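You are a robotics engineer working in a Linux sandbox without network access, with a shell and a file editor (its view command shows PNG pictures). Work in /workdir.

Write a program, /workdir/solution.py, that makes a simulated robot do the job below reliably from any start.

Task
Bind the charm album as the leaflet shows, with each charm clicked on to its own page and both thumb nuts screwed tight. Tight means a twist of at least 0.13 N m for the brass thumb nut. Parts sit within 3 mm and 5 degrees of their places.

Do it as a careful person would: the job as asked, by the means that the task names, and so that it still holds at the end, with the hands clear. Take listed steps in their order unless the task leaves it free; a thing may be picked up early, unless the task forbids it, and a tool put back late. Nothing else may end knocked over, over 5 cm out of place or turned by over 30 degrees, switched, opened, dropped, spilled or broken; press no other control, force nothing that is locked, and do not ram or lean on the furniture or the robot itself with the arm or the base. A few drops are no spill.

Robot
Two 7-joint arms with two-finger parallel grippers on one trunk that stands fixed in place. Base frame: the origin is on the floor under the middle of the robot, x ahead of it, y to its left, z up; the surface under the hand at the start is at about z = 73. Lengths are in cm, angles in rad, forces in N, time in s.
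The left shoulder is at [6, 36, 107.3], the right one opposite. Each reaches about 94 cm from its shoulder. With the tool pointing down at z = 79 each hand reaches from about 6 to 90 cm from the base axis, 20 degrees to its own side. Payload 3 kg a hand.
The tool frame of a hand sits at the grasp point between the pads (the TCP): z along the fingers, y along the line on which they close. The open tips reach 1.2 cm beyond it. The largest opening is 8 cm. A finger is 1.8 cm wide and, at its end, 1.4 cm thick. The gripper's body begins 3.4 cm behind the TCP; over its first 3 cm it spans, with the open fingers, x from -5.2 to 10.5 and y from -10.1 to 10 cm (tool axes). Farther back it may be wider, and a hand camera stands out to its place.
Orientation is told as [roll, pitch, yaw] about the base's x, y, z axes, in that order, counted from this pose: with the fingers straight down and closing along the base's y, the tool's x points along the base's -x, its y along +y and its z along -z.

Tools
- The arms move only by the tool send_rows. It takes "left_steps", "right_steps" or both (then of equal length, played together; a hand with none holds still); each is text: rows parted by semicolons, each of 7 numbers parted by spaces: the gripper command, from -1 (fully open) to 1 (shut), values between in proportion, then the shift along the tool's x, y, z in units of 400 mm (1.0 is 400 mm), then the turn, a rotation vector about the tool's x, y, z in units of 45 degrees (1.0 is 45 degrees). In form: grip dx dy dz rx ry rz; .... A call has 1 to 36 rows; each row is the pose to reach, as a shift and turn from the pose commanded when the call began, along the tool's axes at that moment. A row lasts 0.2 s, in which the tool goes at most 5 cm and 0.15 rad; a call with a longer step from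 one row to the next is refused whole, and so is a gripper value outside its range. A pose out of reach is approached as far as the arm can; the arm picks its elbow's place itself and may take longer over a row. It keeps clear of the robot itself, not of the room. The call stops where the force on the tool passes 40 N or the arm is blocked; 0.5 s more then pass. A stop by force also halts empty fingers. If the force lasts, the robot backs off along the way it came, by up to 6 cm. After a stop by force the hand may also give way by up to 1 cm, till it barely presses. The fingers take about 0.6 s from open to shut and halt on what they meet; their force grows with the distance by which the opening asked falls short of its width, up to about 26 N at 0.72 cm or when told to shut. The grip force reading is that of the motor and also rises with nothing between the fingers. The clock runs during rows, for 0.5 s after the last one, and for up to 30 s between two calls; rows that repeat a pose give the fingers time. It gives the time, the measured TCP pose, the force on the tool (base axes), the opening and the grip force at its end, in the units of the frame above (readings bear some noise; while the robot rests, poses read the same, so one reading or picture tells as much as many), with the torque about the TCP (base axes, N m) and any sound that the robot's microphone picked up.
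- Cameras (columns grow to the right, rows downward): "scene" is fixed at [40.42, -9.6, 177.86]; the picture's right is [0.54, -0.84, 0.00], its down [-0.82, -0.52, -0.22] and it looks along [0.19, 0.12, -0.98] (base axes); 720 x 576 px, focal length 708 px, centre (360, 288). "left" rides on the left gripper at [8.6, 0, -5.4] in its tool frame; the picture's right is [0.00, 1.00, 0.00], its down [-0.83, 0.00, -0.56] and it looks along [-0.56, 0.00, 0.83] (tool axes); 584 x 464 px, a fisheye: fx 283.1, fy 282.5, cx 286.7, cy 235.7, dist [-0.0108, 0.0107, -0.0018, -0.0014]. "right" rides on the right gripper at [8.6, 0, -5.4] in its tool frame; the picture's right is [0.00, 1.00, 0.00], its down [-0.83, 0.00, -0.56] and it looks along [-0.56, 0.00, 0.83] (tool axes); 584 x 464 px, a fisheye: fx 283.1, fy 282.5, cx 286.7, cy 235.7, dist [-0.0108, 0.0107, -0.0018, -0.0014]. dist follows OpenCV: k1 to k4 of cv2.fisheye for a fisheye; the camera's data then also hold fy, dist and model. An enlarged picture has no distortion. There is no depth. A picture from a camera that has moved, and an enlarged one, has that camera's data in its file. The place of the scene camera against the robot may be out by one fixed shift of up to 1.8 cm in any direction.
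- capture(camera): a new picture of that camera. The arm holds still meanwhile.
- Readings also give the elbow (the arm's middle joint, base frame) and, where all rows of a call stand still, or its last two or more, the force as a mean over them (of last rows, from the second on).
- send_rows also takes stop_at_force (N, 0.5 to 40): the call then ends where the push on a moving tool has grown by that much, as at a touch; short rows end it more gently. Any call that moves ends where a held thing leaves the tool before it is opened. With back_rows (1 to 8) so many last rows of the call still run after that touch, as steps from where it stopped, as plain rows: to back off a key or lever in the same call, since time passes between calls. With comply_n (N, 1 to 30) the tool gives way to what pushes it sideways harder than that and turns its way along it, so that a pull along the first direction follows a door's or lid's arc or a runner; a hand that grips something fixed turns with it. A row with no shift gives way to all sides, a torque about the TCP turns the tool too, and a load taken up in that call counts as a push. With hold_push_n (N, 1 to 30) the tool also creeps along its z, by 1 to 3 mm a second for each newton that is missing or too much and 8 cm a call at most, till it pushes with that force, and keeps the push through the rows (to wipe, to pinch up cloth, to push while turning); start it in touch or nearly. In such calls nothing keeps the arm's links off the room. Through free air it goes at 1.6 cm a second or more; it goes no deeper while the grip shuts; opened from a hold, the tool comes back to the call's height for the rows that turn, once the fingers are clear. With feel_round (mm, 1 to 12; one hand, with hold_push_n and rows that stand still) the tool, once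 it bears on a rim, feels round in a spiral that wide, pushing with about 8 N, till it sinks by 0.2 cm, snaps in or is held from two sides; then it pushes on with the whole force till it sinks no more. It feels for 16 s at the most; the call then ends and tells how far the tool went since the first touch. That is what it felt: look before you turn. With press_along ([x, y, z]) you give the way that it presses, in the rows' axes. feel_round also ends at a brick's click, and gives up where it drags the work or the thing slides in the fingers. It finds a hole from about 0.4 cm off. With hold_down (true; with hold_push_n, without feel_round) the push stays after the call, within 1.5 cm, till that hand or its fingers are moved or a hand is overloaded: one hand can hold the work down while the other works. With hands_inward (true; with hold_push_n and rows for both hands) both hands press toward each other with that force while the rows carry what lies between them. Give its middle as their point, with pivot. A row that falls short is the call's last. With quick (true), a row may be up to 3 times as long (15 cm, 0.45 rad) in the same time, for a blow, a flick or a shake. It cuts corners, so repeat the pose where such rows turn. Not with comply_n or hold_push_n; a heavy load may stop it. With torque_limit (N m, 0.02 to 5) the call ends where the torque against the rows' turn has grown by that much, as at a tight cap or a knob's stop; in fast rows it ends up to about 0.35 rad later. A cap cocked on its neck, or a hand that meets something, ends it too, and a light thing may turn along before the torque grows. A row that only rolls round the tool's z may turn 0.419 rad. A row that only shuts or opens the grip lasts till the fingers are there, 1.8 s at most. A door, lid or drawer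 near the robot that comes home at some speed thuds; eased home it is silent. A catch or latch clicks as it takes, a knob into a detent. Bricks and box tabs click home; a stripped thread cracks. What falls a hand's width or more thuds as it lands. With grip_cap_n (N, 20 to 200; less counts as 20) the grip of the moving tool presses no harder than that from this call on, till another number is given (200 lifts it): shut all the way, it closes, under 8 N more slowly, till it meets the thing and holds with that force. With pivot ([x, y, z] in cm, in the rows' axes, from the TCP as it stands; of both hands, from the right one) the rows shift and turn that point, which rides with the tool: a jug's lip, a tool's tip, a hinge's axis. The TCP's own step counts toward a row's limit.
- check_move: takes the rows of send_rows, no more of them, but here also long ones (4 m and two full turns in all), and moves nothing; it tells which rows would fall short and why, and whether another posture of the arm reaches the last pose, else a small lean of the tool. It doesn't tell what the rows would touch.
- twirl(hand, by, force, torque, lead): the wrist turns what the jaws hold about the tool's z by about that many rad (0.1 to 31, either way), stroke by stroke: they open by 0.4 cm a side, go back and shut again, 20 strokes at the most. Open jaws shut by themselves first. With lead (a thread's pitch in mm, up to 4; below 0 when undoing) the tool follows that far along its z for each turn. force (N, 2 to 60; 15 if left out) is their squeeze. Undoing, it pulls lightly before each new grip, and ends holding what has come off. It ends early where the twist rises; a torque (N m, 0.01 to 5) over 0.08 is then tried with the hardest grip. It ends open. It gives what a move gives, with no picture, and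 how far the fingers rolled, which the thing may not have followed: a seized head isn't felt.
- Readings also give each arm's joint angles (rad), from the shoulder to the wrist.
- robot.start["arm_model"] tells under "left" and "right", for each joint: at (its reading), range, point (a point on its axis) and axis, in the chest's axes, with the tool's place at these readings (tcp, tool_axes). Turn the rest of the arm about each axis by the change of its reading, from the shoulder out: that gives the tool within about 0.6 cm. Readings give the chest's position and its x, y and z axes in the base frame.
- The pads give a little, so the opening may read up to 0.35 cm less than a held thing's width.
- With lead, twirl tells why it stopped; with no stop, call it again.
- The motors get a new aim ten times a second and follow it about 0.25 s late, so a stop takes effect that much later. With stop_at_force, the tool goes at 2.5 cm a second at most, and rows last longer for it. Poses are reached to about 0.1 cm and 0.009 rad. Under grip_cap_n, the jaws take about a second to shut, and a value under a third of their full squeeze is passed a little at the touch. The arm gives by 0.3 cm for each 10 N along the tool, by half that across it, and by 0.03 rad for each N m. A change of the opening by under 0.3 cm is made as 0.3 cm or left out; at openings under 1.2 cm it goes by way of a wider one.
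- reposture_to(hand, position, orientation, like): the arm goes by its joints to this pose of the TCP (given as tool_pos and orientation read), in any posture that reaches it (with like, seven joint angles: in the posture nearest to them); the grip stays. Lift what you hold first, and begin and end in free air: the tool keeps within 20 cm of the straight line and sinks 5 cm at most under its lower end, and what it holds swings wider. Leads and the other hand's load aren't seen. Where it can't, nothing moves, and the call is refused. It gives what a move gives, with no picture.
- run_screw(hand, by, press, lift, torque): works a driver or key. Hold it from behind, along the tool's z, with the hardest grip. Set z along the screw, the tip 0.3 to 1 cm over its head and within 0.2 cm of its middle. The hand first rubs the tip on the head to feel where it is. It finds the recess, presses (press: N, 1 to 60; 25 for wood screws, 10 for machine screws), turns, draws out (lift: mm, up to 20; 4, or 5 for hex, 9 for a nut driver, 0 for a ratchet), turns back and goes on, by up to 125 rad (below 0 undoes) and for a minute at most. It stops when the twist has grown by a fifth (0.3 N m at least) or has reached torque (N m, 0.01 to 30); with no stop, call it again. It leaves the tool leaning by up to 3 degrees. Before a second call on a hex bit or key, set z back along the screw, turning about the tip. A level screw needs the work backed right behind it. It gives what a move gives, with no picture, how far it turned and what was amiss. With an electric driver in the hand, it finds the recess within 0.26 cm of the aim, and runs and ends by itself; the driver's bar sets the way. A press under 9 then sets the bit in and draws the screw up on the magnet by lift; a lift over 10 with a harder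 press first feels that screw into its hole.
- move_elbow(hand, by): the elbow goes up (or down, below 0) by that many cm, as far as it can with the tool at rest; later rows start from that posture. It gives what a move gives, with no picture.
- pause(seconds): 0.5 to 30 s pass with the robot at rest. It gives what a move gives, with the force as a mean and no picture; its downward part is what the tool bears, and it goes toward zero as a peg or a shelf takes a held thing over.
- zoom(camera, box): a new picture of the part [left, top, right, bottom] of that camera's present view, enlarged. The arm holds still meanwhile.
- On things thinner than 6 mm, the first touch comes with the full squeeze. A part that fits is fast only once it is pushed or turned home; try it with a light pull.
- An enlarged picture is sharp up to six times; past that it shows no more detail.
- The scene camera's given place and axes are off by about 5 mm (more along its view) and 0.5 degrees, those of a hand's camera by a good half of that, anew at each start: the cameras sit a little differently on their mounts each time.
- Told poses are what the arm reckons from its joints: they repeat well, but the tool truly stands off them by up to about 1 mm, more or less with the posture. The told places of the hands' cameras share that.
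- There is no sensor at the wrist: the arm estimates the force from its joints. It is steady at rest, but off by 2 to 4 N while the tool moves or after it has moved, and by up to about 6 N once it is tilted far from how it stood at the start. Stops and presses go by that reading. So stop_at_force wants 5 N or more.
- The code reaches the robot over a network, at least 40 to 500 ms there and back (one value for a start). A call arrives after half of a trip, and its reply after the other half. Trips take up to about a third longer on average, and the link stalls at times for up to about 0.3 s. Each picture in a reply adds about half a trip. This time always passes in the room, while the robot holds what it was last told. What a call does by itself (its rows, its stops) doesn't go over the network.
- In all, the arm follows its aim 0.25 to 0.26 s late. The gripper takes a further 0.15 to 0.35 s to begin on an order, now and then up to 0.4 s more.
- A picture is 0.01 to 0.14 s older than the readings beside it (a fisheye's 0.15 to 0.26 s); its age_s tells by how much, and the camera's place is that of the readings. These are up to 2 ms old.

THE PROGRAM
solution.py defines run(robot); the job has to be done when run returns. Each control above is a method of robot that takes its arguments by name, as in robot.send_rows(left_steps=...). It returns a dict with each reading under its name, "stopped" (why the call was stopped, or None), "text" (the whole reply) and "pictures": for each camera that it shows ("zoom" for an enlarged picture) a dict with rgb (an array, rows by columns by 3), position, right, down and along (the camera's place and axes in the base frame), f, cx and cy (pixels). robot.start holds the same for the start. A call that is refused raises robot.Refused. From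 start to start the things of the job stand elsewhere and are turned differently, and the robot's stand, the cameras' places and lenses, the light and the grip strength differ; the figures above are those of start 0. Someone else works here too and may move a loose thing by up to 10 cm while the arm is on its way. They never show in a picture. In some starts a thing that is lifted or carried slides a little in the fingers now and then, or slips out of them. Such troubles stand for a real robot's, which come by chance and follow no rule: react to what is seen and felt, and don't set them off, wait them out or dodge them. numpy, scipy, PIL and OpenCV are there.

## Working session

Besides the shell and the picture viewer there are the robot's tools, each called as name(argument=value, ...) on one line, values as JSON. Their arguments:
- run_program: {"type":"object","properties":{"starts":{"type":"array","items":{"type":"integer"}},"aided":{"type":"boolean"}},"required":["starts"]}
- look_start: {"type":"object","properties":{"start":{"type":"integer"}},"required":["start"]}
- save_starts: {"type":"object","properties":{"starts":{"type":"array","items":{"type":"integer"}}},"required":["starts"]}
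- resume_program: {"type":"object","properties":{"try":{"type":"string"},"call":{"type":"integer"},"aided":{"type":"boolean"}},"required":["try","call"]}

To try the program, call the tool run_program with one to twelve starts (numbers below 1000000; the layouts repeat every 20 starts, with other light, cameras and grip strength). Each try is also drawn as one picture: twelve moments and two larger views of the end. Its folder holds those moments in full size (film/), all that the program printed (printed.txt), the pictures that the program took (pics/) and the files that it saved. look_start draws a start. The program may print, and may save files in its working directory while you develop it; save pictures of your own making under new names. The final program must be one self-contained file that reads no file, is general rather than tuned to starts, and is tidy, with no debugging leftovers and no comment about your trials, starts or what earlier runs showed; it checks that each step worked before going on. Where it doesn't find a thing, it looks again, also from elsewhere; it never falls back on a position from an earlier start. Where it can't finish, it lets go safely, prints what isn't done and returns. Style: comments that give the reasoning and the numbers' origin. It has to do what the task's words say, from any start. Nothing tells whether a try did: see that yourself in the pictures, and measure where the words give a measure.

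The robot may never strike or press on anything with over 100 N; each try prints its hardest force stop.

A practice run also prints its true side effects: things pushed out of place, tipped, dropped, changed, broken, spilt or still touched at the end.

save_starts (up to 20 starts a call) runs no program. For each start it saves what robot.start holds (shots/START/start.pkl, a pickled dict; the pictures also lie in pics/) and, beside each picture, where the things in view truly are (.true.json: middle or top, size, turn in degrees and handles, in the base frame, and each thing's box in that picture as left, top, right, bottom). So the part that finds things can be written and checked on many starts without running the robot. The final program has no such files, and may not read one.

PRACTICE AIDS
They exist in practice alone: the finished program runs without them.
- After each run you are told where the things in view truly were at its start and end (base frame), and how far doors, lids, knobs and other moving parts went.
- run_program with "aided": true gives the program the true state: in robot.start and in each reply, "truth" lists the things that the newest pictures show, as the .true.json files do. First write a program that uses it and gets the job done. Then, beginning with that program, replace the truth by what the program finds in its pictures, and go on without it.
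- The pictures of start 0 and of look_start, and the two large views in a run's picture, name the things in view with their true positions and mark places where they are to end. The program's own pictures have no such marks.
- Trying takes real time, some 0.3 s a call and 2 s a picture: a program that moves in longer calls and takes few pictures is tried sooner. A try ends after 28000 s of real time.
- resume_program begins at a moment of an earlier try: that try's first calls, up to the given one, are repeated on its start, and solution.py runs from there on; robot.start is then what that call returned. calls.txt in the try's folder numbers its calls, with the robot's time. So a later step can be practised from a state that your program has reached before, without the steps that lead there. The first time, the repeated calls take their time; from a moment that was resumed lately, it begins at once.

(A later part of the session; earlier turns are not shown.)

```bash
            raise Trouble(f"the fingers met something beside the {part.name}")
        hand.part, hand.load, hand.width = part, grasp.load, grasp.width
        part.frame, part.held = None, True
        hand.move(aside @ hand.tool, aside @ raised(hand.tool, 2.5), step=1.0, grip=SHUT)
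        if not hand.holds():
            part.failed.append(grasp.tool)
        hand.check_grip()
        self.weigh_up(hand)
        return hand

    def let_go(self, hand, frame):
        part, hand.part = hand.part, None
        part.frame, part.held = frame, False
        self.rise(hand, grip=min(OPEN, max(hand.width, hand.gap) + 2 * RELEASE))

    def lay_down(self, hand):
        """Lays the held part on a free spot of the board, if it can on one from which it goes straight on."""
        part, bench = hand.part, self.bench
        options = list(islice(resting_places(part, hand, bench), 0, 60, 5))
        if not options:
            raise Trouble(f"there is no room to lay the {part.name} down")
        terrain = bench.terrain()

        def serves(option):
            lying = copy(part)
            lying.frame = option[1]
            return any(direct_plans(lying, bench.seat(part), terrain, grasps(lying, self.hands, terrain)[:30]))

        tool, frame = next(filter(serves, options), options[0])
        debug("lay down", part.name, apply(inv(bench.board), frame[:3, 3]), tilt(tool @ hand.load))
        self.travel(hand, raised(tool, 1.5))
        hand.touch(tool, step=0.45)
        part.rough, part.last = not (is_flat(hand.tool @ hand.load) and hand.holds()), frame[:3, 3]
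        self.let_go(hand, frame)

    def make_room(self, part):
        """Moves away a neighbour that bars the way to a part, and gives the plans for the part then."""
        bench = self.bench
        others = sorted((other for other in bench.loose() if other is not part),
                        key=lambda other: (other.shape is PAGE, apart(other.frame, part.frame)[0]))
        for other in others:
            if (apart(other.frame, part.frame)[0] < 12 and self.plan(other)
                    and grasps(part, self.hands, bench.terrain(without=[part, other]))):
                self.lay_down(self.take(other))
                break
        options = self.plan(part)
        if not options:
            part.rough = True
            raise Trouble(f"no hand can get at the {part.name}")
        return options

    def is_walled_in(self, part, level):
        """Whether no hand could get at a part once the album has grown by that many leaves."""
        stack = apply(self.bench.album, block((*PAGE.corners.min(0), 0), (*PAGE.corners.max(0), level * LEAF + 0.1)))
        return (part.frame is not None and apart(part.frame, self.bench.album)[0] < 16 and not part.rough
                and not grasps(part, self.hands, self.bench.terrain([part], [stack])))

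    def regain(self):
        """After a mishap: lifts the hands clear, and notes what has left the jaws or sits wrongly in them."""
        for hand in self.hands:
            place = hand.part and (hand.tool @ hand.load)[:3, 3]
            self.rise(hand)
            if hand.part and not hand.holds():
                hand.move(raised(hand.tool, 1.0))
                if hand.gap < 0.2:
                    hand.part.lose(place)
                    hand.part = None
                elif not hand.holds():
                    hand.width = hand.gap
                    self.lay_down(hand)

    def persist(self, step, *arguments):
        """Tries a step till it has worked, and gathers up after each mishap."""
        for attempt in range(12):
            try:
                if attempt:
                    self.regain()
                return step(*arguments)
            except Trouble as trouble:
                print(f"Trying again: {trouble}.")
                last = trouble
        raise last

    # ----- putting parts on the album

    def way_in(self, hand):
        """The tool's pose with the held part on its seat, and how far over that it has to stop."""
        bench, part = self.bench, hand.part
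        way = placing(part, hand, hand.load, hand.width, bench.seat(part), bench.terrain())
        if way is None:
            self.lay_down(hand)
            raise Trouble(f"the {part.name} has to be taken anew to go on the album")
        return way[1:]

    def peck(self, hand, tool, end, enough):
        """Lowers the held part to end cm over its seat; it counts as on once it is under enough.

        Where the holes catch, it lifts and tries round about: 0.13 cm aside, which the pointed tips
        forgive, and 0.08 cm aside at the ledge.
        """
        level = entry(hand.part)
        aims = [tool] + [pose(0.13 * way) @ tool for way in AROUND]
        while aims:
            aim, height = aims.pop(0), hand.tool[2, 3] - tool[2, 3]
            above = raised(aim, level + 0.25)
            stopped = hand.touch(raised(hand.tool, max(0.0, level + 0.25 - height)), above, above, raised(aim, end))
            hand.check_grip()
            height = hand.tool[2, 3] - tool[2, 3]
            debug("peck", (aim - tool)[:2, 3], (hand.tool - aim)[:2, 3], height, level, end, bool(stopped), hand.reply[hand.side + "_wrist_force"])
            if height < enough:
                return
            if height < level - 0.5:
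                level, aims = height, [pose(0.08 * way) @ aim for way in AROUND]
        raise Trouble(f"the {hand.part.name} doesn't go on")

    def set_on(self, hand):
        """Brings the held part down over its posts or its pin."""
        part = hand.part
        self.find_seat(hand, self.way_in(hand)[0])
        self.travel(hand, raised(self.way_in(hand)[0], entry(part) + 1.0))
        self.weigh_up(hand)
        tool, short = self.way_in(hand)
        if np.greater(apart(hand.tool, raised(tool, entry(part) + 1.0)), (0.5, 4)).any():
            self.travel(hand, raised(tool, entry(part) + 1.0))
        if len(part.shape.holes) > 1:
            self.peck(hand, tool, short + 0.05, short + 0.3)
        else:
            self.peck(hand, tool, -0.4, entry(part) / 2)
        # The hand may also have come down because the part gave way between the pads.
        self.weigh_up(hand)
        seat, frame = raised(self.bench.seat(part), short), hand.tool @ hand.load
        if apart(seat, frame)[0] > 0.6 or tilt(frame) > 7:
            raise Trouble(f"the {part.name} has shifted in the fingers")

    def is_seated(self, hand, part):
        """Looks at a part's seat. If it isn't well on it, notes where it is instead, or that it is lost."""
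        seat = self.bench.seat(part)
        hole = pose((part.shape.holes[0, 0], 0, 0))
        for count in (1, 2):
            views = self.looks(hand, apply(seat, part.shape.solid), hand.tool, count, margin=1.5)
            frame, share = fit_seated(part, seat, views)
            debug("seated", part.name, share, change(seat @ hole, frame @ hole), view=views, shape=part.shape, frame=frame)
            if share > 0.5 and apart(seat @ hole, frame @ hole)[0] < 0.45 and twisted(part.shape, seat, frame) < 4.5:
                part.frame = frame
                return True
        if share > 0.5:
            part.frame = frame
        else:
            part.lose(seat[:3, 3])
        return False

    def tap_down(self, hand, part):
        """Presses with the shut fingertips between the posts on a strip or a page that hangs there."""
        seat, terrain = self.bench.seat(part), self.bench.terrain(without=[part])
        top = apply(seat, (part.shape.holes[0, 0], 0, part.shape.thick / 2))
        tools = [tool_pose(top + UP * TIP, heading(seat) + side) for side in (90, -90)]
        tool = min(tools, key=lambda tool: (not hand.reaches(tool), strain(hand, tool)))
        hand.opening = SHUT
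        self.travel(hand, raised(tool, entry(part) + 0.5))
        hand.touch(raised(tool, max(0.0, terrain.body_lift(tool))), step=0.45)
        self.rise(hand)

    def thread(self, parts):
        """Puts a strip or a page over both posts."""
        part = self.choose(parts)
        hand = next((hand for hand in self.hands if hand.part is part), None)
        # One that slipped out over the posts may have slid down them.
        fell = part.frame is None and not hand and part.last is not None
        if fell and norm((part.last - self.bench.seat(part)[:3, 3])[:2]) < 1.5:
            hand = self.nearest(tool_pose(part.last))
        else:
            hand = hand or self.take(part)
            self.set_on(hand)
            self.let_go(hand, self.bench.seat(part))
        for _ in range(3):
            if self.is_seated(hand, part):
                part.bound = True
                return
            if part.frame is None:
                self.seek(part)
                break
            self.tap_down(hand, part)
        raise Trouble(f"the {part.name} isn't down on the album")

    def click(self, charm):
        """Presses a charm on to its page's pin till it snaps; the charm under that page bears the push."""
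        hand = next((hand for hand in self.hands if hand.part is charm), None) or self.take(charm)
        hand.sounds.clear()
        self.set_on(hand)
        # It snaps at 12 to 22 N. The arm passes a stop by some 4 N, and must stay under the 40 N at
        # which it backs off by itself and would pull the charm off again.
        for push in (19, 27):
            if "snap" not in hand.sounds:
                stopped = hand.move(raised(hand.tool, -push / 14), step=0.15, stop_at_force=push)
                debug("push", push, stopped, hand.sounds, (hand.tool @ hand.load - self.bench.seat(charm))[:3, 3], hand.reply[hand.side + "_wrist_force"])
                if not stopped:
                    hand.move(raised(hand.tool, push / 14 - 0.25), step=0.5)
        if "snap" not in hand.sounds:
            raise Trouble(f"the {charm.name} doesn't click")
        self.let_go(hand, self.bench.seat(charm))
        charm.bound = self.is_seated(hand, charm) or charm.frame is not None
        if "pop" in hand.sounds or not charm.bound:
            charm.bound = False
            raise Trouble(f"the {charm.name} has come off again")

    def screw(self, nuts):
        """Sets a nut on its post and turns it down tight."""
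        nut = self.choose(nuts)
        hand = next((hand for hand in self.hands if hand.part is nut), None) or self.take(nut)
        self.set_on(hand)
        seat, start, turned = self.bench.seat(nut), hand.tool, 0.0
        depth = seat[2, 3] - self.bench.album[2, 3] - STACK - NUT.thick / 2
        over = start[2, 3] - (start @ hand.load)[2, 3]
        hand.part, nut.held, nut.frame = None, False, seat
        for _ in range(5):
            stopped = hand.note(hand.ask("twirl", hand=hand.side, by=20, force=15, torque=TWIST, lead=10 * PITCH))
            hand.opening = hand.gap
            turned += hand.reply["fingers rolled"]
            debug("twirl", stopped, turned, (hand.tool - seat)[:3, 3], over, hand.gap, hand.reply["text"], view=hand.look(apply(seat, (0, 0, -0.3)), 2.0), tool=hand.tool)
            if stopped:
                break
            sunk = min(depth, turned * PITCH / (2 * np.pi))
            hand.touch(pose(seat[:3, 3] + UP * (over - sunk), hand.tool[:3, :3]))
        nut.frame = raised(seat, -depth)
        self.rise(hand)
        views = self.looks(hand, nut.solid(), hand.tool, 2, margin=1.2)
        frame, share = locate(NUT, views, [raised(nut.frame, z) for z in np.arange(-0.2, 1.0, 0.1)],
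                              grid(span(0.3, 0.1), span(0.3, 0.1), [0]), LEVEL * (1, 1, 3, 10, 10, 1))
        debug("nut", share, change(nut.frame, frame), view=views, shape=NUT, frame=frame)
        nut.bound = True

    # ----- the whole

    def move_aside(self, part):
        if part.held or part.frame is None or apart(part.frame, self.bench.album)[0] < 16:
            self.lay_down(next((hand for hand in self.hands if hand.part is part), None) or self.take(part))

    def bind_album(self):
        bench = self.bench
        self.survey()
        for level, part in [*enumerate(bench.charms, 1), *((len(LEAVES), nut) for nut in bench.nuts)]:
            if self.is_walled_in(part, level) and self.plan(part):
                self.persist(self.move_aside, part)
        for level, (page, charm) in enumerate(zip(bench.pages, bench.charms)):
            debug("leaf", level, job=self)
            for strip in bench.strips:
                strip.seat = strip.seat if strip.bound else strip_seat(level)
            self.persist(self.thread, bench.strips)
            self.persist(self.thread, [page])
            self.persist(self.click, charm)
        for foot in PAGE.holes[:2]:
            debug("nut", foot, job=self)
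            for nut in bench.nuts:
                nut.seat = nut.seat if nut.bound else nut_seat(foot)
            self.persist(self.screw, bench.nuts)

    def clear_hands(self):
        """Lays down what a hand still holds, and takes both hands away from the work."""
        for hand in self.hands:
            if hand.part:
                self.lay_down(hand)
            if hand.is_out():
                self.travel(hand, hand.home)


def run(robot):
    job = Job(robot)
    try:
        job.bind_album()
    except Trouble as trouble:
        print(f"Giving up: {trouble}.")
    if job.bench.board is not None:
        try:
            job.persist(job.clear_hands)
        except Trouble as trouble:
            print(f"The hands are not clear: {trouble}.")
    left = [part.name for part in job.bench.parts if not part.bound]
    print("Not done: " + ", ".join(left) + "." if left else "The album is bound and both nuts are tight.")
E
rm src/s7_job.py
python3 - <<'E'
def sub(path,a,b):
    s=open(path).read(); assert s.count(a)==1,(path,a,s.count(a)); open(path,'w').write(s.replace(a,b))
sub('/workdir/src/s1_geometry.py','from functools import lru_cache\n','from copy import copy\nfrom functools import lru_cache\nfrom itertools import islice\n')
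h='/workdir/src/s3_hands.py'
sub(h,'''    def wrist(self, tool):''','''    def check_grip(self):
        if self.part and not self.holds():
            raise Trouble(f"the {self.part.name} is not in the {self.side} hand as it should be")

    def is_out(self):
        return apart(self.tool, self.home)[0] > 2

    def wrist(self, tool):''')
sub('/workdir/src/s4_bench.py','''# The board's frame has''','''TABLE_HEIGHT = 73.0
# The board's frame has''')
v='/workdir/src/s6_survey.py'
sub(v,"def fit_loose(bench, shape, views, place, reach, step=0.2):","def fit_loose(bench, shape, views, place, reach, close=False):")
sub(v,"    if borne and flat_share > 0.7:\n        return flat, flat_share, True\n","    if borne and flat_share > (0.8 if close else 0.7):\n        return flat, flat_share, True\n    step = 0.15 if close and shape is not PAGE else 0.2\n")
E
cat > exp/dbg.py <<'E'

import pickle
np.set_printoptions(precision=2,suppress=True,linewidth=170)
_N=[0]; _T=[0.0]; LIMIT=1500
_note=Hand.note
def _noted(self,reply):
    _T[0]=reply['time']
    if _T[0]>LIMIT: raise SystemExit('dev time limit')
    return _note(self,reply)
Hand.note=_noted
def change(a,b): return untwist(inv(a)@b)*(1,1,1,57.3,57.3,57.3)
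def debug(*a,view=None,shape=None,frame=None,job=None,**extra):
    tag='    '
    if job is not None:
        b=job.bench
        pickle.dump(dict(board=b.board,album=b.album,leaflet=b.leaflet,parts=[{k:v for k,v in vars(p).items() if k not in('shape','page')} for p in b.parts],hands=[dict(mount=h.mount,opening=h.opening,beyond=h.beyond) for h in job.hands]),open('state_%04d.pkl'%_T[0],'wb'))
    if view is not None:
        ims=[]; vs=view if isinstance(view,list) else [view]
        for v in vs:
            im=v.rgb[...,::-1].copy()
            if shape is not None and frame is not None:
                P,_=visible_edges(shape,frame,v)
                for u in v.project(apply(frame,P)): cv2.circle(im,tuple(int(x) for x in u*16),20,(255,0,255),-1,cv2.LINE_AA,4)
            ims.append(im)
        _N[0]+=1; tag='d%03d'%_N[0]
        hh=max(i.shape[0] for i in ims)
        cv2.imwrite(tag+'_'+a[0]+'.jpg',np.hstack([np.pad(i,((0,hh-i.shape[0]),(0,0),(0,0))) for i in ims]))
        pickle.dump(dict(views=[(dict(v.picture,rgb=None,png=cv2.imencode('.jpg',v.rgb,[1,97])[1]),v.camera,v.screens) for v in vs],frame=frame,args=a,**extra),open(tag+'.pkl','wb'))
    print('%4d'%_T[0],tag,*[round(float(x),2) if isinstance(x,(float,np.floating)) else np.array(x) if isinstance(x,(tuple,list)) else x for x in a])
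E
./mk.sh exp/dbg.py && wc solution.py; python3 -m pyflakes solution.py 2>&1 | head
```

```text
 1824 11406 91564 solution.py
python3.13: No module named pyflakes
```

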